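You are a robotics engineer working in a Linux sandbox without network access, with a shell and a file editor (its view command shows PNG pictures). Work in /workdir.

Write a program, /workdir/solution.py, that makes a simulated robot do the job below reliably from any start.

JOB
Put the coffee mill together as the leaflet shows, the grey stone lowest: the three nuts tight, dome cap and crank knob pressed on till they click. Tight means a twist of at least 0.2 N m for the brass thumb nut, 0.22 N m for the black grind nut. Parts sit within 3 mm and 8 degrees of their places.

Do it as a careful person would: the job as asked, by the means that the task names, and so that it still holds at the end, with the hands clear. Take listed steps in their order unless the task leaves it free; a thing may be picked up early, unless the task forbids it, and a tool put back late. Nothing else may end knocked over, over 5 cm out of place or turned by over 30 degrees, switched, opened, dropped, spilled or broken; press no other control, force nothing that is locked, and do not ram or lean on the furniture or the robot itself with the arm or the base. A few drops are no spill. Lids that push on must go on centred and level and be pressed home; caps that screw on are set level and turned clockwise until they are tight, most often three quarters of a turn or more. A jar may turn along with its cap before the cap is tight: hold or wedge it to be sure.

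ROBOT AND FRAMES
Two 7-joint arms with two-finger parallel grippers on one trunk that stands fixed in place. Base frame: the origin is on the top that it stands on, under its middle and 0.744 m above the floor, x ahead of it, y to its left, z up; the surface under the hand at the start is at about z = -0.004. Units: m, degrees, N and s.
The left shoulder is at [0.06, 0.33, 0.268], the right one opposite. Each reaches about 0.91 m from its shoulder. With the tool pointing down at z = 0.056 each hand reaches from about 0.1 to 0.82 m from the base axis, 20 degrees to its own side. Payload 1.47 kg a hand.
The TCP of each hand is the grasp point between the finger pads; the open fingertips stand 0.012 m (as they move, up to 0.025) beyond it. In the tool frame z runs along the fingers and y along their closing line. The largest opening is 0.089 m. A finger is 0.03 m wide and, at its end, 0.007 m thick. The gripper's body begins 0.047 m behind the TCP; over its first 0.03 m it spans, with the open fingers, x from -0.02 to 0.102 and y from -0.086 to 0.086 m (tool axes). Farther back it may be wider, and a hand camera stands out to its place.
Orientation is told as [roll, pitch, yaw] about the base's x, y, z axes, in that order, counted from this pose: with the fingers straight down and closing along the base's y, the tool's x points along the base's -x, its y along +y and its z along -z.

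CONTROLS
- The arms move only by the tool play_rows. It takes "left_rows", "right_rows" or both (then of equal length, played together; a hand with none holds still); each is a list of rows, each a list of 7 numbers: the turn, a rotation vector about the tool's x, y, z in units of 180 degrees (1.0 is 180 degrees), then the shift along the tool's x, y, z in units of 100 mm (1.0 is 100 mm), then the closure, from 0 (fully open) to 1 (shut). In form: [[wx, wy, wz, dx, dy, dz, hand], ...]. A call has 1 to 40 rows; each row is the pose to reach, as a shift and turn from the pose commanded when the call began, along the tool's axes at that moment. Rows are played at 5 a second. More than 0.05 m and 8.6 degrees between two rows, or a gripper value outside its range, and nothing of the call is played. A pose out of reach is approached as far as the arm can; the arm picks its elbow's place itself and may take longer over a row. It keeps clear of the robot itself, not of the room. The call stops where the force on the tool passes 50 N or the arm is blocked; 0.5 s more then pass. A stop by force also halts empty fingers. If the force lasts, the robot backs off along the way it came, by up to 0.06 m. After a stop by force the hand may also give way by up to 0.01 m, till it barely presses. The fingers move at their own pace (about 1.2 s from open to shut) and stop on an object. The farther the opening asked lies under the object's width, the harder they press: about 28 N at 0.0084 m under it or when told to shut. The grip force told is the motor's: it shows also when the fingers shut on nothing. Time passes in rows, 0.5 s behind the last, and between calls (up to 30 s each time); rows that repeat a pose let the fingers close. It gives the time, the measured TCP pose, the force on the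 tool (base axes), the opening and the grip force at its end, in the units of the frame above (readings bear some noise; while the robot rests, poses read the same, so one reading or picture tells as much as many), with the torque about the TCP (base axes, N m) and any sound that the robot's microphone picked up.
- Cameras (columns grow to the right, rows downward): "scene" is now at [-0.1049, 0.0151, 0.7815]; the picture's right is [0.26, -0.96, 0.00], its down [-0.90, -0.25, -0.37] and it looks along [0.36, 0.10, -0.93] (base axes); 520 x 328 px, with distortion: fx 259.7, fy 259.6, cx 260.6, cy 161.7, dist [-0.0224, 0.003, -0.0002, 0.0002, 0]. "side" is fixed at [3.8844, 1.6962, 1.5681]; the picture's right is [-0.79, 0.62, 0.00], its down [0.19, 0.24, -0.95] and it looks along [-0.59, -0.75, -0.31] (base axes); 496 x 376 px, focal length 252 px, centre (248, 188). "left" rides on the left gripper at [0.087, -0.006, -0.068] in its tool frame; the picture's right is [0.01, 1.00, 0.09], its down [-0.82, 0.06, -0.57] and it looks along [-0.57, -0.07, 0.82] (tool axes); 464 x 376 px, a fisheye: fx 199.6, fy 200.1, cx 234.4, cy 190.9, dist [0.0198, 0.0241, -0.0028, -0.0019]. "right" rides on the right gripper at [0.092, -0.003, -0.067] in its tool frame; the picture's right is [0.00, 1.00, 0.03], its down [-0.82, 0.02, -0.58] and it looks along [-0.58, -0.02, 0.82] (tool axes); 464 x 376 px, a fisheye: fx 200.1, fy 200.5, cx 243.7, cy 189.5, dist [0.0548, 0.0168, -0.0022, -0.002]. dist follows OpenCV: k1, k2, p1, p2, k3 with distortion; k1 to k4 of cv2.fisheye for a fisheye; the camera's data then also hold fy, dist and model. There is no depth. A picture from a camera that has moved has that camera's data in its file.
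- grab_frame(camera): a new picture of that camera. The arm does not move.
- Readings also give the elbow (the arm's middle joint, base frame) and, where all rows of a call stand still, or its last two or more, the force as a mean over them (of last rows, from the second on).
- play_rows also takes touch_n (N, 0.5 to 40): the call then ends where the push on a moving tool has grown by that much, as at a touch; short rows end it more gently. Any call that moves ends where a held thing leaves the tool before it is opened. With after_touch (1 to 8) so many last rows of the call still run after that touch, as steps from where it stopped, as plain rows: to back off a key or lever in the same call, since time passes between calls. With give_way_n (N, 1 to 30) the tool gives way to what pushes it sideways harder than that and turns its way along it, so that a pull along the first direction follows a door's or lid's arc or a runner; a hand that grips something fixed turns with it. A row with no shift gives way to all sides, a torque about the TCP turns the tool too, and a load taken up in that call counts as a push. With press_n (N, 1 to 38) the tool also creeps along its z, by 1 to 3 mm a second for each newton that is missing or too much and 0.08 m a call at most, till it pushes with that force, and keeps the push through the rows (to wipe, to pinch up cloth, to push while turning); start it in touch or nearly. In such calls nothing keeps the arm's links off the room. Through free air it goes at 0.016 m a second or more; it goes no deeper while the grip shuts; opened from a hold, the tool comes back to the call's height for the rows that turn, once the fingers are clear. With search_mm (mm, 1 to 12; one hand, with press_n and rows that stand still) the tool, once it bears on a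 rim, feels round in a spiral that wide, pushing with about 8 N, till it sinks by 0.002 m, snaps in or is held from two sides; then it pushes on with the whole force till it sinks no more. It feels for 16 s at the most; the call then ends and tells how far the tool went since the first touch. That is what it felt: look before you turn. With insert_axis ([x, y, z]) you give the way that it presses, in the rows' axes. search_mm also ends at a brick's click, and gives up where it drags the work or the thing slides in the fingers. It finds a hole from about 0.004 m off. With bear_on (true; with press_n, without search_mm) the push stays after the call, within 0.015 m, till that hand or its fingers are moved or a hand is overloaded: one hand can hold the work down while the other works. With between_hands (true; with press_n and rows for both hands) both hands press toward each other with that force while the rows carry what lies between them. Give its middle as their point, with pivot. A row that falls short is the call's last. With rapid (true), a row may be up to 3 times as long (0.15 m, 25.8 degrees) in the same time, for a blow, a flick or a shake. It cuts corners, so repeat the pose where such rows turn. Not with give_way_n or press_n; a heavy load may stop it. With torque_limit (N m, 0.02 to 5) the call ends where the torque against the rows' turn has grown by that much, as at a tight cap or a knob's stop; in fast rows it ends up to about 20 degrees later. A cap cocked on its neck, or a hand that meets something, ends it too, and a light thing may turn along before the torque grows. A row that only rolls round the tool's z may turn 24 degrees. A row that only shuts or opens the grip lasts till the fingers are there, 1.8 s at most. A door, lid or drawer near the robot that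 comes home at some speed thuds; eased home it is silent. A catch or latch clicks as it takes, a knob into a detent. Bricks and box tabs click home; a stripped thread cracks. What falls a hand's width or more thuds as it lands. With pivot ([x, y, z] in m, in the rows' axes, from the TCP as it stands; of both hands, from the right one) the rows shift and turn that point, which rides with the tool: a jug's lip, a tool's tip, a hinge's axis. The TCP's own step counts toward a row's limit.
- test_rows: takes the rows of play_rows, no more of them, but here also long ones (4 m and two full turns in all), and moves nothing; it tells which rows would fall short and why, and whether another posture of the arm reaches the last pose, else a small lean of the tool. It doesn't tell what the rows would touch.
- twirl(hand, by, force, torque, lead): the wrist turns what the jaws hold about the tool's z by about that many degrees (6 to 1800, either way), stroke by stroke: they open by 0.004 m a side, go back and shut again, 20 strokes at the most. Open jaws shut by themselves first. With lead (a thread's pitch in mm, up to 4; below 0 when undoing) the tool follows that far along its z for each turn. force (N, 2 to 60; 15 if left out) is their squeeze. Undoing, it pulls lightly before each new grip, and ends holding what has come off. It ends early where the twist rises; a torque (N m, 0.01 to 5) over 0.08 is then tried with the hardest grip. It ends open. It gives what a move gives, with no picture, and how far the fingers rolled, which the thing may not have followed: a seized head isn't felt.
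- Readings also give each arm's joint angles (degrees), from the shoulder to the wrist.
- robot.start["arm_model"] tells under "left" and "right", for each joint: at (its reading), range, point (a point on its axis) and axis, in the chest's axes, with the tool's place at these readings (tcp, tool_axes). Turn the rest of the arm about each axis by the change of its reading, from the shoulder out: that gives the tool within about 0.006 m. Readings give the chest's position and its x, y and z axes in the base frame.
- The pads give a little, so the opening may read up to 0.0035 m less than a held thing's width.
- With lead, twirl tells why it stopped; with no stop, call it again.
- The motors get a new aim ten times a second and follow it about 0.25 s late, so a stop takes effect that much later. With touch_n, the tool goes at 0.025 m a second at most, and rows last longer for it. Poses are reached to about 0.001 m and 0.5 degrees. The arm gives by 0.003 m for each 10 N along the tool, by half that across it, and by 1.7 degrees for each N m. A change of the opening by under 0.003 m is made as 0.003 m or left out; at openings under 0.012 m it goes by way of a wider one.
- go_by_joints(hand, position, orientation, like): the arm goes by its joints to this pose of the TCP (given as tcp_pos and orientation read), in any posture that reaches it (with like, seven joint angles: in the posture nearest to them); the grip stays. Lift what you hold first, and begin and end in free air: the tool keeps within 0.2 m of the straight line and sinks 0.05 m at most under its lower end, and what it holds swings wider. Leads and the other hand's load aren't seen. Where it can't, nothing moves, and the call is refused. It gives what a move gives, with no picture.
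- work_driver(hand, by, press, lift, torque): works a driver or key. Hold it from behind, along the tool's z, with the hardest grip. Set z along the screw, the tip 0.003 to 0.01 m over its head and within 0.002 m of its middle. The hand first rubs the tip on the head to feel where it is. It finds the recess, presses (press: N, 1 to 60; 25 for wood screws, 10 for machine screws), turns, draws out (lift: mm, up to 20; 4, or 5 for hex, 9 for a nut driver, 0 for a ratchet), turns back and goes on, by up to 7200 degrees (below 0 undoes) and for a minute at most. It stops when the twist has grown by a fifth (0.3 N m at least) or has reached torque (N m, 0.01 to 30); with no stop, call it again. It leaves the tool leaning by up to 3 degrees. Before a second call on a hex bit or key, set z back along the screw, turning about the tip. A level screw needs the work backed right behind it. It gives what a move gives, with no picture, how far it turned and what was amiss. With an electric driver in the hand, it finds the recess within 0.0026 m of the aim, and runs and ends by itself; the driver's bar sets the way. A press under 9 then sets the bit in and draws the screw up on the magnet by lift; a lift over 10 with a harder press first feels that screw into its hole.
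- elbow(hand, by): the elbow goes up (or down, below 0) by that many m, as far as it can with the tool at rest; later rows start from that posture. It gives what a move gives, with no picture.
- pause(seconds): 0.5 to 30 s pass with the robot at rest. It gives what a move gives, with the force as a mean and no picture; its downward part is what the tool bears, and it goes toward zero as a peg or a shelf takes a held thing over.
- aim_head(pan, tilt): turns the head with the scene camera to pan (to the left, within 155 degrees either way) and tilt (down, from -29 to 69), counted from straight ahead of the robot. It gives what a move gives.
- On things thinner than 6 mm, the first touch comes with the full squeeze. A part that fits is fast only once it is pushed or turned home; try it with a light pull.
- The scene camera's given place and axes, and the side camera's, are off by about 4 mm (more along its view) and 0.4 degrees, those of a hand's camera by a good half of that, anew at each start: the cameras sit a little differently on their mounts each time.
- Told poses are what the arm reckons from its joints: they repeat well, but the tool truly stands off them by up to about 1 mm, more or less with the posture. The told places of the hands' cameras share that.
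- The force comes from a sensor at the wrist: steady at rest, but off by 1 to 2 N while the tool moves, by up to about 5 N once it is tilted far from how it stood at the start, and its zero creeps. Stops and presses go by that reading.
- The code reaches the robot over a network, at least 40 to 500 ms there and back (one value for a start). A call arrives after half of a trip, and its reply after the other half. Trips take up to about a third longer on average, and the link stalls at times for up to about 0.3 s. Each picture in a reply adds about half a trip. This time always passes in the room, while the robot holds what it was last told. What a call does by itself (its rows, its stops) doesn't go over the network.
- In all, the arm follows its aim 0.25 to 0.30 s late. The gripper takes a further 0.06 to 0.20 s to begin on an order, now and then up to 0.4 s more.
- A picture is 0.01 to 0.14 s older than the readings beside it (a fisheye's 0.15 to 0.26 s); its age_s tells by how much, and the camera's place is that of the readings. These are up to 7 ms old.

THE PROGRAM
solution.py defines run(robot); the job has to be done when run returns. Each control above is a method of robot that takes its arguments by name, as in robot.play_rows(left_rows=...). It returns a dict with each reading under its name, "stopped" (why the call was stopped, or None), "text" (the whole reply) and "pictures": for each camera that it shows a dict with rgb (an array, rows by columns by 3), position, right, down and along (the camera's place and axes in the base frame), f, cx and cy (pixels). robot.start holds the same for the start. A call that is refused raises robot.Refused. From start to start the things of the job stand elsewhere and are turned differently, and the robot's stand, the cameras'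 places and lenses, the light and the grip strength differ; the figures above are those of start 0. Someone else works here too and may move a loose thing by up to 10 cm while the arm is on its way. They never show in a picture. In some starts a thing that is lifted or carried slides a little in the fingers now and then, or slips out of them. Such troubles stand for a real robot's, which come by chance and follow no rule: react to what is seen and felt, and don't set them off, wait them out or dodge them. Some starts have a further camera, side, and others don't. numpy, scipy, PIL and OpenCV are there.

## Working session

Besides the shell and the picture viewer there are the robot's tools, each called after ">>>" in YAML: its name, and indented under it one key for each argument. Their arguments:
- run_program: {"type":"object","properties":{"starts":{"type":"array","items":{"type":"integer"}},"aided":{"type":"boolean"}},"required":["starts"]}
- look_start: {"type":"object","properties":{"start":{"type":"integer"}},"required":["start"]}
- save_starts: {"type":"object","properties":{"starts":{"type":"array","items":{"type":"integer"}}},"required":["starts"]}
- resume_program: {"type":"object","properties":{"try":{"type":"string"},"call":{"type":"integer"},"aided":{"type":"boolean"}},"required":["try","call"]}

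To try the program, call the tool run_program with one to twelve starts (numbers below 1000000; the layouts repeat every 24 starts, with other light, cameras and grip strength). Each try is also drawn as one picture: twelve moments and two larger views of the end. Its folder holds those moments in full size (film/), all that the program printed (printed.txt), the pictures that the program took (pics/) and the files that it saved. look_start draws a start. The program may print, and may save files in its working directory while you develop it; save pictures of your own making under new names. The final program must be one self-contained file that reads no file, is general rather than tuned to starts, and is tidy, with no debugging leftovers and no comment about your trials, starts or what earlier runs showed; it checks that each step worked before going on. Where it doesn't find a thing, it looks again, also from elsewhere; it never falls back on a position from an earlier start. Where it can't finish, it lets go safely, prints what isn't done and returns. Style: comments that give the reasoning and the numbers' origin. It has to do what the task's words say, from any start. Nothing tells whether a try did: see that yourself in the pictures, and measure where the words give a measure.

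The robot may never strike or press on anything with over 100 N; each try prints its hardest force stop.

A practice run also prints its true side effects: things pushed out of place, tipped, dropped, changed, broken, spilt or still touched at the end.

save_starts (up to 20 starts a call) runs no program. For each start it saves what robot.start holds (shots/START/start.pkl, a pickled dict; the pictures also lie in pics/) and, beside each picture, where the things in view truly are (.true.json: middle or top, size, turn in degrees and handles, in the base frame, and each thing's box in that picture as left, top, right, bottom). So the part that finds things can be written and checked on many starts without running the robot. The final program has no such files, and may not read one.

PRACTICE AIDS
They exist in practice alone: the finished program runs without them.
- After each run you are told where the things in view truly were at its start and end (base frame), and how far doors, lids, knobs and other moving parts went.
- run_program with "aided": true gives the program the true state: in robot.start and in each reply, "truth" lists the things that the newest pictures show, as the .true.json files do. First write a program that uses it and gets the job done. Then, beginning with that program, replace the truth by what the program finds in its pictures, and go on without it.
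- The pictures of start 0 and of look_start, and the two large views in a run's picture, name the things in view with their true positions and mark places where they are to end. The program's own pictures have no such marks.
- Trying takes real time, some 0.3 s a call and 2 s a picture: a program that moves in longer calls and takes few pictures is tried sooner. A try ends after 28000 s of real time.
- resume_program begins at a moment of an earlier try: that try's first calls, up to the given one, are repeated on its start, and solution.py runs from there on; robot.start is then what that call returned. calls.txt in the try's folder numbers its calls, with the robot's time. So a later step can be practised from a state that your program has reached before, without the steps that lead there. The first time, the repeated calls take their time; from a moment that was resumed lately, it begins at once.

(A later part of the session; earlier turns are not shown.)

```bash
cd /workdir && cat src/d_arm.py src/e_parts.py src/devlog.py
```

```text
from c_view import *  # DEV

# ----------------------------------------------------------------------------
# The arms
# ----------------------------------------------------------------------------


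class Trouble(Exception):
    """A step did not work out; it may be tried again."""


def polar_line(first, last, step):
    """Places from one to another in Arm.polar's terms, a step or 0.4 degrees to its mm apart."""
    bearing, distance, height, twist, tilt = last - first
    length = norm([np.radians(bearing) * max(first[1], last[1]), distance, height])
    return np.linspace(first, last, int(max(length, np.hypot(bearing + twist, tilt) / 0.4) / step) + 2)


def hops(first, last):
    """Places from one to another in Arm.polar's terms. They lie so close that a move
    by the joints from each to the next keeps within about 15 mm of the line."""
    bearing, distance, _, twist, tilt = np.abs(last - first)
    count = max(bearing / 60, distance / 150, tilt / 36, twist * max(abs(first[4]), abs(last[4])) / 1600)
    return np.linspace(first, last, int(count) + 2)[1:]


class Arm:
    """One arm with its gripper and camera, kept with its elbow up."""

    # From robot.start["arm_model"]: shoulder to elbow and elbow to wrist (each bent
    # away from its joint's axis), the wrist's side offset, and wrist to TCP.
    UPPER_ARM, UPPER_ARM_BEND, FOREARM, FOREARM_BEND = 297.7, 10.16, 351.2, 12.75
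    WRIST_OFFSET, HAND = 76.0, 247.0

    def __init__(self, robot, name):
        self.robot, self.name = robot, name
        self.outward = 1 if name == 'left' else -1
        self.shoulder = np.array([60.0, 330.0 * self.outward, 268.0])
        self.reply = robot.pause(seconds=0.5)
        self.closure = max(0.0, 1 - self.opening / FULL_OPENING)
        self.told_mount = inverse(self.tool) @ View(self._picture()).told
        self.mount = self.told_mount.copy()
        self.mill = None  # the mill's pose as this arm reckons it
        self.aim = self.tool  # the commanded pose, from which rows count

    def reading(self, name):
        return np.array(self.reply[f'{self.name}_{name}'], float)

    @property
    def tool(self):
        roll, pitch, yaw = self.reading('orientation')
        return shift(*self.reading('tcp_pos') * 1000) @ turn(z=yaw) @ turn(y=pitch) @ turn(x=roll) @ turn(y=180)

    @property
    def opening(self):
        return float(self.reading('opening')) * 1000

    @property
    def twist(self):
        """The torque that the tool puts on a thing, clockwise seen from above."""
        return float(self.reading('ft_torque')[2])

    def call(self, control, **arguments):
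        self.reply = getattr(self.robot, control)(**arguments)
        log_call(self, control, arguments)  # DEV
        return self.reply['stopped']

    def _picture(self):
        return self.robot.grab_frame(camera=self.name)['pictures'][self.name]

    def look(self):
        self.call('pause', seconds=0.5)  # a picture is up to 0.26 s older than its readings
        return log_view(View(self._picture(), self))  # DEV
        return View(self._picture(), self)

    def polar(self, tool):
        """A pose as bearing and distance from the shoulder, height, wrist turn and tilt.
        A straight line in these keeps the wrist inside its range."""
        offset = tool[:3, 3] - self.shoulder
        side, tilt = side_and_tilt(tool)
        return np.array([azimuth(offset), norm(offset[:2]), tool[2, 3], wrap(side - azimuth(offset)), tilt])

    def from_polar(self, bearing, distance, height, twist, tilt):
        point = self.shoulder * [1, 1, 0] + heading(bearing) * distance + UP * height
        return tool_pose(point, bearing + twist, tilt)

    def posture(self, tool):
        """The joint angles that go with a tool pose, and the places of the upper arm's end,
        the elbow and the wrist. None where the arm does not reach the pose with its elbow up."""
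        axis = tool[:3, 2]
        hub = tool[:3, 3] - self.HAND * axis - self.shoulder
        ahead = forearm = unit(hub * [1, 1, 0])
        for _ in range(5):  # the wrist's offset lies in the plane of forearm and tool
            offset = unit(forearm - (forearm @ axis) * axis + 0.1 * (ahead - (ahead @ axis) * axis))
            wrist = hub - self.WRIST_OFFSET * offset
            span = norm(wrist)
            if not 150 < span < 644 or wrist @ ahead < 65 or offset @ (ahead + UP / 2) < 0.3:
                return None  # folded up (139 mm), stretched (649 mm) or flipped over
            along = (span ** 2 + self.UPPER_ARM ** 2 - self.FOREARM ** 2) / (2 * span)
            outward = wrist / span
            upward = unit(UP - outward * outward[2])
            elbow = outward * along + upward * np.sqrt(self.UPPER_ARM ** 2 - along ** 2)
            dip = np.arctan2(elbow @ upward, span - along) + np.radians(self.FOREARM_BEND)
            forearm = outward * np.cos(dip) - upward * np.sin(dip)
        hinge, wrist_hinge = heading(azimuth(wrist) + 90), np.cross(offset, axis)
        lean = angle_about(hinge, UP, elbow) - self.UPPER_ARM_BEND
        angles = np.array([-azimuth(wrist), lean, 0, angle_about(hinge, UP, forearm) % 360 - lean,
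                           -angle_about(forearm, hinge, wrist_hinge), angle_about(wrist_hinge, forearm, axis),
                           -angle_about(axis, offset, tool[:3, 0])])
        angles[::2] *= self.outward  # the arms are mirror images
        corner = 293 * (UP * np.cos(np.radians(lean)) + heading(azimuth(wrist)) * np.sin(np.radians(lean)))
        return angles, self.shoulder + [corner, elbow, wrist]

    def reaches(self, tool, wrist_range=160):
        """The last joint turns by 175 degrees either way; some of that is kept in hand."""
        posture = self.posture(tool)
        bearing, _, _, twist, _ = self.polar(tool)
        return posture is not None and max(abs(posture[0][6]), abs(twist)) < wrist_range and abs(bearing) < 170

    def _rows(self, poses):
        rows, last = [], np.zeros(3)
        for step in inverse(self.aim) @ poses:
            short = rotation_vector(step)  # past half a turn it flips, and is carried on the long way
            last = min(short, short - 360 * unit(short), key=lambda vector: norm(vector - last))
            rows.append([*last / 180, *step[:3, 3] / 100, self.closure])
        return {f'{self.name}_rows': np.array(rows).tolist()}

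    def allows(self, poses):
        """Whether the robot finds that it would keep clear of itself along the poses."""
        corners = [self.polar(pose) for pose in poses]
        places = np.vstack([polar_line(*ends, 50)[1:] for ends in zip(corners, corners[1:])])
        poses = [self.from_polar(*place) for place in places[::-(len(places) // 40 + 1)][::-1]]
        try:
            text = self.robot.test_rows(**self._rows(poses))['text']  # DEV
            if 'every row is in reach' not in text: log('   test', self.name, self.polar(poses[-1]), len(poses), text[:200].replace('\n', ' '))  # DEV
            return 'would meet' not in text  # DEV
            return 'would meet' not in self.robot.test_rows(**self._rows(poses))['text']
        except self.robot.Refused:
            return False

    def play(self, poses, **options):
        """Plays poses as rows; returns why that stopped, or None."""
        for start in range(0, len(poses), 40):
            batch = poses[start:start + 40]
            stopped = self.call('play_rows', **self._rows(batch), **options)
            way, self.aim = unit(batch[-1][:3, 3] - self.aim[:3, 3]), batch[-1]
            missed = self.tool[:3, 3] - self.aim[:3, 3]
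            if stopped and "row's line" in stopped:
                self.aim = shift(*way * (way @ missed)) @ self.aim
            elif stopped or 'press_n' in options:
                self.aim = self.tool
            elif norm(missed) > 4 + 0.3 * options.get('touch_n', 10):  # the arm gives 0.3 mm to the newton
                self.aim, stopped = self.tool, 'the arm fell short'
            if stopped:
                return stopped
        return None

    def line(self, goal, step=25.0):
        change = inverse(self.aim) @ goal
        count = int(max(norm(change[:3, 3]) / step, norm(rotation_vector(change)) / 8)) + 1
        return [between(self.aim, goal, (k + 1) / count) for k in range(count)]

    def move(self, poses):
        """Plays poses through free air."""
        stopped = self.play(poses)
        if stopped:
            raise Trouble(stopped)

    def go_straight(self, goal, step=25.0):
        if not np.allclose(goal, self.aim, atol=0.01):
            self.move(self.line(goal, step))

    def rise(self, by, step=25.0):
        self.go_straight(shift(z=by) @ self.aim, step)

    def feel(self, goal, force=4, step=5.0):
        """Goes toward the goal until it touches something; returns how far it stayed short."""
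        self.play(self.line(goal, step), touch_n=force)
        return norm((goal - self.aim)[:3, 3])

    def grip(self, opening):
        self.closure = float(np.clip(1 - opening / FULL_OPENING, 0, 1))
        self.play([self.aim])

    def hop(self, goal):
        """Goes by the joints, with the elbow straight above the arm's line. Over many rows the
        elbow would drift aside and down; and this is absolute, where rows are relative."""
        orientation = Rotation.from_matrix((goal @ turn(y=180))[:3, :3]).as_euler('xyz', degrees=True)
        try:
            stopped = self.call('go_by_joints', hand=self.name, position=(goal[:3, 3] / 1000).tolist(),
                                orientation=orientation.tolist(), like=self.posture(goal)[0].tolist())
        except self.robot.Refused as refusal:
            raise Trouble(refusal) from None
        self.aim = self.tool if stopped else goal
        if stopped:
            raise Trouble(stopped)

    def sweep(self, bearing, distance, height, twist=0, tilt=0):
        """Goes to a place above all things. The angles count away from the robot's middle."""
        place = np.array([bearing * self.outward, distance, height, twist * self.outward, tilt])
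        for place in hops(self.polar(self.aim), place):
            self.hop(self.from_polar(*place))
from d_arm import *  # DEV

# ----------------------------------------------------------------------------
# The mill and its parts. Sizes were measured in close pictures; all of them share
# one scale factor, which is found anew on the mill's body.
# ----------------------------------------------------------------------------

# The mill's frame: on the table under the spindle, x to the right and y to the back
# as seen from the drawer's side.
PLATE, DECK, BOSS_TOP, PILLAR_TOP, STUD_TOP, SPINDLE_TOP = 8, 60, 76, 96.3, 113.6, 192
STUD_X, FRONT = 68, -49.5


def on_front(half_width, z0, z1):
    return np.array([[-half_width, FRONT, z0], [half_width, FRONT, z0],
                     [half_width, FRONT, z1], [-half_width, FRONT, z1]])


BODY = Shape(
    [(box(-105, 105, -100, 60, 0, PLATE), 'dark'), (box(-84.8, 84.8, FRONT, -FRONT, PLATE, DECK), 'dark'),
     (box(-5.5, 5.5, -5.5, 5.5, DECK, BOSS_TOP), None), (rod(2.5, BOSS_TOP, SPINDLE_TOP), None)]
    + [(rod(7.9, DECK, PILLAR_TOP, x), None) for x in (STUD_X, -STUD_X)]
    + [(rod(2.2, PILLAR_TOP, STUD_TOP, x), None) for x in (STUD_X, -STUD_X)],
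    [(on_front(55.6, 44.9, 57.4), None), (on_front(29.3, PLATE, 44.8), None)]
    + [(ring(2.9, 9.7, x, y), None) for x in (96, -96) for y in (48, -88)], spacing=4)

BOARD = Shape([(box(-125, 125, -40, 40, 0, 8), 'wood'), (box(-54, -46, -24, 24, 8, 16), 'wood'),
               (rod(2.3, 8, 26, x=-100), 'wood')], spacing=6)
ON_BOARD = {'sleeve': -100, 'washer': -50}  # the peg and the rib are meant for these, so they are sought there first


def flat(outline):
    """The same mark, facing down."""
    return outline[::-1]


def bored(solids, hole, height, spacing=2.0):
    """A shape with a hole through it, given by its outline at z = 0."""
    return Shape(solids, [(hole + UP * height, None), (flat(hole), None)], spacing)


def drawer_knob(points):
    return apply(shift(z=19) @ turn(x=90), points)


@dataclass(eq=False)
class Kind:
    """A sort of part. Its frame is at its foot, on the axis that it is mounted by."""
    name: str
    shape: Shape
    width: float  # between the fingers
    hold: float  # the fingertips' height above its foot
    seat: float  # its foot's height in the finished mill
    period: float = 0  # the turn about z after which it looks the same; 0 for a round part
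    rests: tuple = (0,)  # the angles about its y at which it can lie still, the usual one first
    sides: tuple = tuple(range(0, 360, 15))  # where the hand's camera may be
    tilts: tuple = (0,)  # of the hand while mounting it; the spindle is longer than the fingers
    short: float = 0  # how far above its seat it is let go, to be screwed or pressed down, or to fall

    @property
    def height(self):
        return self.shape.points[:, 2].max()

    def scaled(self, factor):
        return replace(self, shape=self.shape.scaled(factor), width=self.width * factor,
                       hold=self.hold * factor, seat=self.seat * factor)

    def span(self, hold):
        """Its size between the fingers, for the tool's pose in its frame."""
        return self.height if abs(hold[2, 1]) > 0.7 else self.width

    def period_at(self, rest):
        """On its side, a part with like ends looks the same after half a turn."""
        return self.period if rest % 180 == 0 else 360 if 180 in self.rests else 180

    def resting(self, rest):
        """Its pose when it lies with its middle over the origin of a level surface."""
        pose = turn(y=rest) @ shift(z=-self.height / 2)
        return shift(z=-apply(pose, self.shape.points)[:, 2].min()) @ pose


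@dataclass(eq=False)
class Part:
    kind: Kind
    pose: np.ndarray = None  # None while it is not known where the part lies
    last_seen: np.ndarray = None  # where to look for it first

    @property
    def middle(self):
        return apply(self.pose, UP * self.kind.height / 2)

    def settle(self, height):
        """Lets it come to rest on a level surface."""
        yaw = azimuth(self.pose[:3, 1]) - 90
        self.pose = shift(*self.middle[:2], height) @ turn(z=yaw) @ self.kind.resting(self.rest)

    @property
    def rest(self):
        return min(self.kind.rests, key=lambda rest: abs(rest - lean_of(self.pose)))


SQUARE_HOLE, ROUND_HOLE = square(12.6, 0), ring(3.1, 0)
DRAWER_HALF, DRAWER_KNOB, CRANK_PIN, PIN_TOP = 38.3, 58.3, 76, 21

THUMB_NUT = Kind('thumb nut', bored([(rod(12.2, 5, 15), 'brass'), (rod(8, 0, 5), None)], ROUND_HOLE, 15),
                 width=24.8, hold=5, seat=98.5, rests=(0, 90, 180), short=5.5)

# In the leaflet's order.
KINDS = (
    Kind('drawer', Shape([(box(-28.2, 28.2, -DRAWER_HALF, DRAWER_HALF, 0, 33), 'wood'),
                          (drawer_knob(rod(3.5, DRAWER_HALF, 48)), None),
                          (drawer_knob(lathe((3.5, 46.5), (8, 50), (8, 55), (4, DRAWER_KNOB))), 'brass')],
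                         [(rectangle(-24.3, 24.3, -34.4, 34.4, 33), 'wood')], 3),
         width=56.4, hold=12, seat=PLATE, period=360, sides=(90, 270), tilts=(0, -25)),
    Kind('grey stone', bored([(rod(24.1, 0, 16), 'grey')], SQUARE_HOLE, 16),
         width=48.2, hold=4, seat=DECK, period=90, tilts=(33,)),
    Kind('sleeve', bored([(box(-5.6, 5.6, -5.6, 5.6, 0, 77), 'steel')], ROUND_HOLE, 77),
         width=11.5, hold=57, seat=BOSS_TOP, period=90, rests=(0, 90), sides=(0, 90, 180, 270)),
    Kind('white stone', bored([(rod(24.1, 0, 16), 'white')], SQUARE_HOLE, 16),
         width=48.2, hold=4, seat=BOSS_TOP, period=90, tilts=(33,)),
    Kind('casing', Shape([(rod(28.6, 0, 36), 'brass')], [(ring(24.9, 36), None)]),
         width=57.2, hold=20, seat=DECK, rests=(0, 90), tilts=(33,)),
    Kind('hopper', Shape([(box(-80.2, 80.2, -28.5, 28.5, 0, 2.5), 'copper'),
                          (lathe((20, 2.5), (25.3, 19), (28.2, 36)), 'copper')],
                         [(ring(26.3, 36), None)] + [(ring(3.9, 2.5, x), None) for x in (STUD_X, -STUD_X)]),
         width=55.2, hold=29, seat=96, period=180, sides=tuple(range(0, 360, 36)), tilts=(33,)),  # ten flats
    THUMB_NUT,
    THUMB_NUT,
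    Kind('worm', bored([(rod(10.6, 0, 48), 'steel')], SQUARE_HOLE, 48),
         width=21.2, hold=41, seat=92, period=90, rests=(0, 90)),
    Kind('crank', bored([(rod(15.1, 0, 14), 'brass'), (box(-35.9, -12, -7.3, 7.3, 0, 12), 'brass'),
                         (box(12, 83, -5.1, 5.1, 0, 6.5), 'brass'),
                         (rod(2.8, 6.5, PIN_TOP, x=CRANK_PIN), None)], SQUARE_HOLE, 14),
         width=30.2, hold=2, seat=140, period=360, sides=(0, 180)),
    Kind('washer', Shape([(rod(12, 0, 3), 'steel')], [(ring(3.1, 3), None)], 2),
         width=24, hold=-3, seat=154, tilts=(0, 15, -15, 25, -25), short=6),
    Kind('spacer', bored([(rod(8, 0, 12), 'red')], ROUND_HOLE, 12),
         width=16, hold=2, seat=157, rests=(0, 90)),
    Kind('grind nut', bored([(rod(17.6, 3.5, 13), 'black'), (rod(8, 0, 3.5), None)], ROUND_HOLE, 13),
         width=35.8, hold=2, seat=168.5, rests=(0, 90), short=5),
    Kind('cap', Shape([(lathe((7.9, 0), (7.9, 11.6), (4.3, 16)), 'brass')], [(flat(ROUND_HOLE), None)], 2),
         width=16, hold=3, seat=182.4, rests=(0, 90, 180), short=2),
    Kind('knob', Shape([(rod(8.5, 0, 18), 'dark'), (lathe((8.5, 18), (14, 25), (14, 32), (7, 38)), 'dark')],
                       [(flat(ROUND_HOLE), None)], 2),
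         width=28, hold=20, seat=144.5, rests=(78, 0, 180), short=1),
)
import pickle, time, numpy as np
np.set_printoptions(suppress=True,linewidth=170,precision=2)
class L: n=0; views=0; tag=''; on=False; t0=time.time(); truth=None; calls=0
def log(*a):
    if L.on:
        with open('log.txt','a') as f: print(*a,file=f)
    else: print(*a)
class Counting:
    def __init__(s,r): s._r=r; s.start=r.start; s.Refused=r.Refused; L.on=True; L.t0=time.time(); L.calls=0; L.views=0
    def __getattr__(s,n):
        f=getattr(s._r,n)
        def g(**k):
            L.calls+=1; r=f(**k); L.truth=r.get('truth'); return r
        return g
KNOWN=('left','right','clock','chest','head')
def log_call(arm,control,a):
    if control=='pause': return
    r=arm.reply; o={k:(len(v) if k.endswith('rows') else np.round(v,2).tolist() if not isinstance(v,(str,bool)) else v) for k,v in a.items() if k not in('hand','like')}
    extra=[l for l in r['text'].split('\n') if not l.startswith(KNOWN) or l.startswith(('left hand','right hand'))]
    log(f"   #{L.calls} t{r['clock']} r{time.time()-L.t0:.0f} {control} {o} p{arm.tool[:3,3]} o{arm.reading('orientation')} w{arm.opening:.1f} g{arm.reading('grip_force')} F{arm.reading('wrist_force')} T{arm.reading('ft_torque')} j{arm.reading('joint angles').round().astype(int).tolist()}",' | '.join(extra))
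def log_view(v):
    if L.on:
        with open('views.pkl','ab') as f:
            pickle.dump(dict(rgb=v.rgb,told=v.told,focal=v.focal,centre=v.centre,dist=v.distortion,opening=v.opening,arm=v.arm.name,told_mount=v.arm.told_mount,mount=v.arm.mount,tag=L.tag,truth=L.truth,call=L.calls),f)
        log(f'   #{L.calls} view {L.views} {v.arm.name} {L.tag}')
    v.number=L.views; L.views+=1
    return v
NAMES={'grounds drawer':'drawer','grey bed stone':'grey stone','white runner stone':'white stone','square drive sleeve':'sleeve','stone casing':'casing','copper hopper':'hopper','feed worm':'worm','mill crank':'crank','thrust washer':'washer','red spacer':'spacer','brass thumb nut':'thumb nut','black grind nut':'grind nut','dome cap':'cap','crank knob':'knob'}
from a_geom import *
def versus(kind,pose,frame=np.eye(4)):
    T=[t for t in L.truth or [] if NAMES.get(t['name'])==kind.name]
    if not T or pose is None: return ''
    p=kind.shape.points; c=apply(pose,(p.min(0)+p.max(0))/2); t=min(T,key=lambda t:norm(np.array(t['centre'])*1000-c))
    return f"err{(c-np.array(t['centre'])*1000)@frame[:3,:3]} yaw {wrap(azimuth(pose[:3,1])-90-t['yaw'],kind.period or 360):.0f} lean {lean_of(pose):.0f}/{t['tilt']}"
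def log_part(what,part,score):
    log(what,part.kind.name,f'{score:.2f}',None if part.pose is None else part.middle.round(),versus(part.kind,part.pose))
def log_held(job,arm,what,old=None):
    part,hold=job.load
    log(what,part.kind.name,f'w{arm.opening-part.kind.width:.1f}',*([versus(part.kind,arm.tool@inverse(hold),arm.tool),'| was',versus(part.kind,arm.tool@inverse(old),arm.tool)] if old is not None else []))
def log_state(job):
    w=copy.copy(job.world); w.charts=w.ground=w.fixed=None
    log(f'STATE call {L.calls} mounted {len(w.mounted)} t{max(a.reply["clock"] for a in job.arms)} r{time.time()-L.t0:.0f} cpu{time.process_time():.0f}')
    import gzip
    if L.on: pickle.dump((w,[(a.mount,a.mill) for a in job.arms],job.active and job.active.name),gzip.open(f'state{len(w.mounted)}.pkl','wb',1))
def fresh(w):
    from e_parts import KINDS
    for p in w.loose+w.mounted: p.kind=next(k for k in KINDS if k.name==p.kind.name).scaled(w.scale)
def restore(job,Planner):
    import gzip
    if not getattr(L,'resume',None): return False
    job.world,A,act=pickle.load(gzip.open(L.resume))
    fresh(job.world)
    for a,x in zip(job.arms,A):
        a.mount,a.mill=x
        if a.name==act: job.active=a
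    job.planner=Planner(job.world,job.arms,job.way_to); job.world.redraw(); return True
def log_end(job):
    if job.world is None: return
    L.tag='end'; w=job.world; T={}
    if 'truth' not in job.robot.start: return
    for t in job.robot.grab_frame(camera='scene')['truth']: T[t['name'],tuple(t['centre'])]=t
    log('END',f'scale {w.scale:.3f}','; '.join(f"{NAMES[t['name']]} {(apply(inverse(w.mill),np.r_[t['centre'][:2],t['foot_top_z'][0]]*1000)/w.scale).round().astype(int).tolist()} {wrap(t['yaw']-azimuth(w.mill[:3,0]),90):.0f}"+(f" T{t['tilt']}" if t['tilt'] else '') for t in T.values() if t['name'] in NAMES))
```

```bash
cd /workdir && cat src/g_world.py src/i_plan.py
```

```text
from f_scene import *  # DEV

# ----------------------------------------------------------------------------
# What stands where, as maps of height, and ways through it
# ----------------------------------------------------------------------------

FINE = 2.0  # the cell of the height maps
MARGINS = (0, 2, 6, 10, 16, 24)  # there is a map with everything widened by each of these

# The robot's own post and the arms' feet, as its cameras show them.
ROBOT = ([rod(56, 0, 100), box(-130, 20, -42, 42, 0, 150), box(-90, -15, -32, 32, 0, 900)]
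         + [solid + [60, y, 0] for y in (330, -330)
            for solid in (box(-90, 77, -62, 62, 0, 1), rod(64, 0, 40), rod(55, 0, 650))])


@lru_cache(maxsize=None)
def hand_points(opening):
    """Points all over the gripper, its camera and the wrist, in the tool frame."""
    # The outer knuckles swing with the fingers' 55 mm links.
    swing = np.degrees(np.arcsin((FULL_OPENING / 2 - 9) / 55) - np.arcsin((opening / 2 - 9) / 55))
    knuckle = apply(shift(0, 35, -91) @ turn(x=swing), np.r_[box(-6, 6, 0, 36, 0, 10), box(-6, 6, 30, 51, 18, 40)])
    solids = gripper_solids(opening) + [
        knuckle, knuckle * [1, -1, 1], box(-58, -35, -17, 17, -118, -83), box(76, 107, -22, 22, -100, -60),
        np.r_[box(35, 40, -18, 18, -135, -120), box(78, 100, -18, 18, -110, -95)], rod(46, -230, -110)]
    shape = Shape([(solid, None) for solid in solids], spacing=7)
    return np.r_[shape.edge, shape.skin, shape.points]


def empty_hand(*openings):
    return np.vstack([hand_points(opening) for opening in {round(opening) for opening in openings}])


def draw(chart, solids, pose=np.eye(4)):
    """Raises a height map to the tops of convex solids."""
    for solid in solids:
        points = apply(pose, solid)
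        corners = np.array(cells(chart, points)[::-1], np.int32).T.copy()
        inside = cv2.fillConvexPoly(np.zeros(chart.shape, np.uint8), cv2.convexHull(corners), 1) > 0
        chart[inside] = np.maximum(chart[inside], points[:, 2].max())
    return chart


class World:
    NOTHING = -50.0  # the height of empty cells; the table itself is checked apart
    TALLEST = 290.0  # the leaflet on its stand
    CARRY_HEIGHT = 45.0  # over the bare table
    LINK = rod(48, -48, -48)[::4]  # the underside of the arm's joints and tubes

    def __init__(self, views, mill, scale):
        """Starts from pairs of pictures of the whole table."""
        self.mill, self.scale, self.board = mill, scale, None
        self.loose, self.mounted = [], []
        self.table = self._table_top(views[::2])
        self.others = self._other_things(views)
        self.redraw()
        self.others = np.maximum(self.others, np.where(self._unseen(views[::2]), self.TALLEST, self.NOTHING))
        self.redraw()

    @property
    def table_z(self):
        return self.mill[2, 3]

    def _table_top(self, views):
        blue = (mosaic(views, grid(z=self.table_z), 'table') > 0.6).astype(np.uint8)
        labels, _ = ndimage.label(cv2.erode(blue, disc(3)))
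        sizes = np.bincount(labels[labels > 0])
        patches = np.argwhere(sizes[labels] > sizes.max() / 10)  # the things on it cut it up
        return cv2.fillConvexPoly(np.zeros_like(blue), cv2.convexHull(patches[:, ::-1].astype(np.int32)), 1) > 0

    def _other_things(self, views):
        """The leaflet, the pot and the like: all that is taller or bulkier than a part."""
        heights = stereo_heights(views)
        known = draw(draw(np.full_like(heights, self.NOTHING), ROBOT), BODY.scaled(self.scale).corners, self.mill)
        heights[cv2.dilate(known, disc(6)) > 30] = self.NOTHING
        x, y, _ = grid().T
        heights[(np.hypot(x - 60, np.abs(y) - 330).T < 155) & (heights > 130)] = self.NOTHING  # the shoulders' links
        heights = cv2.morphologyEx(heights, cv2.MORPH_CLOSE, disc(2))

        # The leaflet is known by its slope of 60 degrees. Parts lie close by it, so its blurred
        # rim is trimmed where the table shows through; a green pot would vanish that way.
        slopes = np.stack(np.gradient(cv2.GaussianBlur(heights, (0, 0), 1.5), COARSE), axis=-1)
        leaflet = ndimage.binary_opening((heights > 50) & (np.abs(norm(slopes) - 1.8) < 0.8), disc(5))
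        downhill, rim = -unit(slopes[leaflet].sum(0)), ndimage.binary_dilation(leaflet, disc(12))
        for _ in range(10):
            tops = [view.pixels(grid(z=heights)[rim]) for view in views[::2]]
            heights[rim] -= 10 * (sum(view.free(pixels) & (view.likeness(pixels, 'table') > 0.8)
                                      for view, pixels in zip(views[::2], tops)) > 1)

        labels, _ = ndimage.label(heights > self.table_z + 60)
        tall = (labels > 0) & ((np.bincount(labels.ravel())[labels] * COARSE ** 2 > 65 ** 2)
                               | np.isin(labels, labels[heights > self.table_z + 120]))
        # Plain faces leave gaps, which are closed; 10 mm are added for the map's error.
        heights = cv2.morphologyEx(np.where(tall, heights, self.NOTHING), cv2.MORPH_CLOSE, disc(8))
        heights = cv2.dilate(heights, disc(1)) + 10
        # Below 60 mm the things are continued steeply, and the leaflet at its own slope.
        heights = np.maximum(heights, self.table_z + 60 - 4 * COARSE * ndimage.distance_transform_edt(~tall))
        for k in range(10):
            foot = ndimage.shift(tall & rim, k * downhill, order=0)
            heights[foot] = np.maximum(heights[foot], self.table_z + 65 - 1.7 * COARSE * k)
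        return heights[cells(heights, grid(FINE))].astype(np.float32)

    def _unseen(self, views):
        """Where a thing might stand, or reach higher, without two pairs having shown it."""
        points = grid(2 * COARSE)
        points[..., 2] = np.maximum(cv2.dilate(self.fixed, disc(8))[cells(self.fixed, points)] + 10, self.table_z + 80)
        count = sum(self.shows(view, points) & in_stereo_range(points - view.camera[:3, 3]) for view in views)
        unseen = ndimage.binary_opening((count < 2) & (points[..., 2] < self.TALLEST), disc(4))
        return unseen[cells(unseen, grid(FINE))]

    def fixtures(self, without=()):
        """The shapes and poses of what a part may lie on."""
        return ([(BODY.scaled(self.scale), self.mill)]
                + ([(BOARD.scaled(self.scale), self.board)] if self.board is not None else [])
                + [(part.kind.shape, part.pose) for part in self.mounted if part not in without])

    def redraw(self, without=()):
        self.ground = np.full_like(self.others, self.NOTHING)
        for shape, pose in self.fixtures(without):
            draw(self.ground, shape.corners, pose)
        self.fixed = draw(np.maximum(self.ground, self.others), ROBOT)
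        chart = self.fixed.copy()
        for part in self.loose:
            if part.pose is not None and part not in without:
                draw(chart, part.kind.shape.corners, part.pose)
        self.charts = [chart]
        for step in np.diff(MARGINS):
            self.charts.append(cv2.dilate(self.charts[-1], disc(int(step / FINE))))

    def support(self, points):
        """The height of the surface under the points."""
        return np.maximum(self.ground[cells(self.ground, points)], self.table_z)

    def shows(self, view, points):
        """Which points are in the picture with nothing tall in front of them."""
        shown = view.free(view.pixels(points))
        for share in np.arange(0.06, 0.95, 0.06):
            ray = points + (view.camera[:3, 3] - points) * share
            shown &= self.fixed[cells(self.fixed, ray)] < ray[..., 2]
        return shown

    def arm_points(self, arm, tool, hand):
        """The hand's points and those of the arm beyond its own shoulder, in the base frame."""
        posture = arm.posture(tool)
        if not posture:
            return apply(tool, hand)
        corner, elbow, wrist = posture[1]
        centres = np.r_[np.linspace(arm.shoulder, corner, 7), np.linspace(elbow, wrist, 8)]
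        links = np.r_[(centres[:, None] + self.LINK).reshape(-1, 3), apply(tool, -UP * arm.HAND) + 1.35 * self.LINK]
        return np.r_[apply(tool, hand), links[norm((links - arm.shoulder)[:, :2]) > 90]]

    def depth(self, points, level):
        """How far the points reach down into the things, these widened by MARGINS[level]."""
        return (self.charts[level][cells(self.ground, points)] - points[:, 2]).max()

    def hits(self, points):
        """For each of MARGINS, how many of the points come closer than that to something."""
        index, heights = cells(self.ground, points), points[:, 2]
        return np.array([np.count_nonzero(np.maximum(chart[index], self.table_z) > heights) for chart in self.charts])

    def floor(self, arm, place, hand, level):
        """The least height at which the hand passes a place."""
        points = self.arm_points(arm, arm.from_polar(*place), hand)
        return place[2] + max(self.depth(points, level) + 25, self.table_z + self.CARRY_HEIGHT - points[:, 2].min())

    def routes(self, arm, start, goal, hand):
        """Ways from above the start to above the goal, each over one hump and
        no higher than needed; those with the widest margin come first."""
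        first, last = arm.polar(start), arm.polar(goal)
        for level, detour in itertools.product((5, 3, 1), (None, 430, 330, 530)):
            corners = [first, last]
            if detour:
                corners[1:1] = [np.r_[end[0], detour, end[2:4], max(end[4], -25)] for end in corners]
            way = np.vstack([first, *map(hops, corners, corners[1:])])
            way[:, 2] = min(first[2], last[2])
            needed = [max(self.floor(arm, place, hand, level) for place in polar_line(*ends, 25))
                      for ends in zip(way, way[1:])]
            needed = np.maximum([first[2], *needed], [*needed, last[2]])
            way[:, 2] = np.minimum(np.maximum.accumulate(needed), np.maximum.accumulate(needed[::-1])[::-1])
            poses = [shift(z=way[0, 2] - first[2]) @ start] + [arm.from_polar(*place) for place in way[1:]]
            # Raising the hand does not raise the upper arm, so that is checked again.
            if way[:, 2].max() < 520 and all(
                    arm.reaches(pose, 174) and self.depth(self.arm_points(arm, pose, hand[:1]), level) < 0
                    or np.allclose(pose, start) for pose in poses):
                yield poses
from h_find import *  # DEV

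# ----------------------------------------------------------------------------
# Choosing how to take a part and where to take it
# ----------------------------------------------------------------------------

HOVER = 55.0  # the hand looks at a part from this far above its grasp
DRAWER_OUT, DRAWER_IN = 86.0, 32.0  # from home: where it is lowered, and where the fingers have to let go


@dataclass(eq=False)
class Grasp:
    arm: Arm
    hold: np.ndarray  # the tool's pose in the part's frame
    opening: float  # on the way down to the part
    cost: float


@dataclass
class Plan:
    part: Part
    grasp: Grasp
    goal: np.ndarray  # the part's pose afterwards, in the mill's frame
    mounts: bool  # or is it only set down on the table?


def holding_pose(part, side, tilt, height):
    """The tool's pose with the fingertips' edge across the part's axis at that height on it."""
    kind, sine = part.kind, np.sin(np.radians(abs(tilt)))
    # The drawer is taken near its front, so that it can go half way in.
    anchor = apply(part.pose, [0, -kind.width / 2 * (kind.name == 'drawer'), height])
    # Tilted, a corner of the 30 mm wide fingers is lowest; it has to keep 1.5 mm off the ground.
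    room = anchor[2] - apply(part.pose, kind.shape.points)[:, 2].min() - 1.5 if height > 0 else 2
    aside = np.clip(15 - room / max(sine, 0.01), 0, 13) if tilt else 0
    # The fingers have to reach past the middle of a part that lies on its round side.
    deeper = np.clip(room - (15 - aside) * sine, 0, 4) if part.rest % 180 else 0
    tool = tool_pose(anchor, azimuth(part.pose[:3, 1]) - 90 + side, tilt)
    return tool @ shift(-np.sign(tilt) * aside, 0, deeper - fingertip(kind.span(inverse(part.pose) @ tool)))


def laden_hand(kind, hold):
    return np.r_[empty_hand(kind.span(hold)), apply(inverse(hold), kind.shape.edge[::2])]


class Planner:
    # What it costs to come closer to something than each of MARGINS.
    CRAMP = np.array([0, 0, 5, 2, 0.8, 0.4])
    SHIFT_TILTS = (0, 15, -15, 25, -25, 35, -35, -45, -55)  # beyond 35 the camera meets the table

    def __init__(self, world, arms, way_to):
        self.world, self.arms, self.way_to = world, arms, way_to
        self.strains = {}

    def strain(self, arm, tool, width, opening, least=2):
        """How awkward it is to grip or let go at the pose; infinite where the arm does
        not get there from above or keeps less than the least margin from other things."""
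        key = arm, (tool.round(2) + 0.0).tobytes(), round(opening), least
        if key not in self.strains:
            self.strains[key] = np.inf
            if arm.reaches(tool) and arm.reaches(shift(z=HOVER) @ tool):
                hits = self.world.hits(self.world.arm_points(arm, tool, empty_hand(opening)))
                # The map is too coarse for the spindle between fingers less than 16 mm apart.
                if not hits[MARGINS.index(least)] and not self.world.hits(apply(tool, empty_hand(max(width, 16))))[0]:
                    (_, distance, _, twist, _), elbow = arm.polar(tool), arm.posture(tool)[0][3]
                    self.strains[key] = (self.CRAMP @ ((hits > 0) + hits / 100)
                                         + (twist / 160) ** 4 + ((distance - 450) / 250) ** 2 + (45 / elbow) ** 6)
        return self.strains[key]

    def redraw(self, without):
        self.world.redraw(without)
        self.strains = {}

    def grasps(self, part, tilts, least):
        """The ways to take a part as it lies, the easiest first."""
        kind, found = part.kind, []
        sides = (0, 90, 180, 270) if part.rest % 180 else kind.sides
        for arm, side, tilt in itertools.product(self.arms, sides, tilts):
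            endwise = part.rest % 180 and side % 180
            heights = [max(kind.hold, min(0.55 * kind.height, 10) if tilt else 0.3)]
            if endwise or part.rest == 180:
                heights = [kind.height / 2]
            elif kind.hold < 0:  # fingertips can only reach below a part that lies on the board's rib
                heights.append(kind.hold)
            for height, spare in itertools.product(heights, (20, 10)):
                tool = holding_pose(part, side, tilt, height)
                hold = inverse(part.pose) @ tool
                opening = min(kind.span(hold) + spare, FULL_OPENING)
                cost = self.strain(arm, tool, kind.span(hold), opening, least)
                if cost < np.inf and kind.shape.distance(apply(hold, empty_hand(opening)[::2])).min() > 2:
                    cost += (2 * (spare < 20) + 10 * bool(endwise) + 20 * (kind.hold < 0 < height)
                             + abs(tilt - tilts[0]) / 20 + norm(rotation_vector(inverse(arm.aim) @ tool)) / 150)
                    found.append(Grasp(arm, hold, opening, cost))
        return sorted(found, key=lambda grasp: grasp.cost)

    def options(self, part, grasps, goals, mounts):
        """The plans that join one of the grasps with one of the goals, the easiest first."""
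        found = []
        for grasp, goal in itertools.product(grasps, goals):
            width = part.kind.span(grasp.hold)
            # Set down with tilted fingers, a part may have to fall the last 3 mm.
            tool = shift(z=part.kind.short if mounts else 3) @ self.world.mill @ goal @ grasp.hold
            if abs(tool[2, 1]) < 0.1 and -60 < side_and_tilt(tool)[1] < 50:
                cost = grasp.cost + self.strain(grasp.arm, tool, width, width + 10, 2 if mounts else 10)
                if mounts and part.kind.name == 'drawer':
                    slide = self.world.mill[:3, 1] * (DRAWER_OUT - DRAWER_IN) * self.world.scale
                    cost += self.strain(grasp.arm, shift(*slide) @ tool, width, width + 10)
                found.append((cost, Plan(part, grasp, goal, mounts)))
        return [plan for cost, plan in sorted(found, key=first_item) if cost < np.inf]

    def first_workable(self, plans, refused):
        """The first plan that the robot agrees to; `refused` gathers the tool poses that it does not."""
        for plan in plans:
            grasp, goal = plan.grasp, self.world.mill @ plan.goal
            ends = ((plan.part.pose @ grasp.hold, empty_hand(grasp.opening)),
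                    (goal @ grasp.hold, laden_hand(plan.part.kind, grasp.hold)))
            if len(refused) < 60 and not any(arm is grasp.arm and np.allclose(tool, other, atol=0.05)
                                             for tool, _ in ends for arm, other in refused):
                barred = next((tool for tool, hand in ends if not self.way_to(grasp.arm, tool, hand)), None)
                (start, _), (end, laden) = ends
                if barred is None and any(self.world.routes(grasp.arm, start, end, laden)):
                    return plan
                refused.append((grasp.arm, end if barred is None else barred))
        return None

    def onward(self, part, seats, least):
        """Takes an upright part to one of its seats, and turns any other a quarter turn nearer to upright."""
        nearer = [rest for rest in part.kind.rests if rest < part.rest]
        if nearer:
            return self.to_table(part, (), least, max(nearer))
        return self.first_workable(self.options(part, self.grasps(part, part.kind.tilts, least), seats, True), [])

    def free_spots(self, part):
        """Places on the table with room all round, near the mill and handy for both arms."""
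        world = self.world
        points = grid(z=world.table_z)
        free = world.table & (world.charts[0][cells(world.ground, points)] < world.table_z)
        free &= ~self.in_drawer_lane(points)
        score = (np.minimum(ndimage.distance_transform_edt(free) * COARSE, 130)
                 - 0.1 * norm(points - world.mill[:3, 3]) - 0.05 * norm(points - part.middle))
        for arm in self.arms:
            score -= 0.25 * np.maximum(np.abs(norm((points - arm.shoulder)[..., :2]) - 460) - 140, 0)
        for _ in range(8):
            spot = points[np.unravel_index(score.argmax(), score.shape)]
            score[norm(points - spot) < 90] = -np.inf
            yield spot

    def goals_at(self, spot, kind, rest):
        poses = [shift(*spot) @ turn(z=yaw) @ kind.resting(rest) for yaw in range(0, 360, 15)]
        return [inverse(self.world.mill) @ pose for pose in poses
                if self.world.depth(apply(pose, kind.shape.edge), MARGINS.index(16)) < 0]

    def resting_place(self, part, arm, hold):
        """Where a part that is in the hand can be set down, or None."""
        for rest, spot in itertools.product(sorted(part.kind.rests), self.free_spots(part)):
            goals = self.goals_at(spot, part.kind, rest)
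            for plan in self.options(part, [Grasp(arm, hold, part.kind.width, 0)], goals, False)[:3]:
                if self.way_to(arm, self.world.mill @ plan.goal @ hold, laden_hand(part.kind, hold)):
                    return self.world.mill @ plan.goal
        return None

    def in_drawer_lane(self, points):
        """Whether the points are where the drawer, and the fingers beside it, still have to pass."""
        x, y, _ = np.moveaxis(apply(inverse(self.world.mill), points), -1, 0) / self.world.scale
        return (np.abs(x) < 60) & (y < FRONT) & (y > -175) & (not self.world.mounted)

    def to_table(self, part, seats, least, rest=None):
        """Sets the part down elsewhere; if seats are given, then so that it can go onward from there."""
        world, kind = self.world, part.kind
        rest = part.rest if rest is None else rest
        grasps, refused = self.grasps(part, self.SHIFT_TILTS, least), []
        for spot in self.free_spots(part):
            goals = self.goals_at(spot, kind, rest)
            if part.rest - rest == 90 and kind.height < 3 * kind.width:
                goals += self.goals_at(spot, kind, rest + 10)  # a squat part tips the last bit by itself
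            for _ in range(6 if kind.period > 90 or rest else 1):
                plan = self.first_workable(self.options(part, grasps, goals, False), refused)
                if plan is None:
                    break
                if not seats or self.onward(Part(kind, world.mill @ plan.goal), seats, 2):
                    return plan
                goals = [goal for goal in goals if goal[:3, 1] @ plan.goal[:3, 1] < 0.8]
        return None

    def make_room(self, part, seats, least):
        """Moves another part that lies where the hand has to go."""
        self.redraw(self.world.loose)
        plan = self.onward(part, seats, least) or self.to_table(part, seats, least)
        if plan is None:
            return None
        hand = np.r_[empty_hand(plan.grasp.opening), laden_hand(part.kind, plan.grasp.hold)]
        swept = np.vstack([apply(pose @ plan.grasp.hold, hand) for pose in (part.pose, self.world.mill @ plan.goal)])
        for other in self.world.loose:
            if (other is not part and other.pose is not None
                    and other.kind.shape.distance(apply(inverse(other.pose), swept)).min() < 12):
                plan = self.out_of_the_way(other)
                if plan:
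                    return plan
        return None

    def out_of_the_way(self, part):
        self.redraw([part])
        return self.to_table(part, (), 6) or self.to_table(part, (), 2)

    def next_move(self, part, seats):
        """The next move that brings the part nearer to one of its seats, or None."""
        for other in self.world.loose:
            if other is not part and other.pose is not None and self.in_drawer_lane(
                    apply(other.pose, other.kind.shape.edge)).any():
                return self.out_of_the_way(other)
        for least in (6, 2):
            self.redraw([part])
            for way in (self.onward, self.to_table, self.make_room):
                plan = way(part, seats, least)
                if plan:
                    return plan
        return None
```

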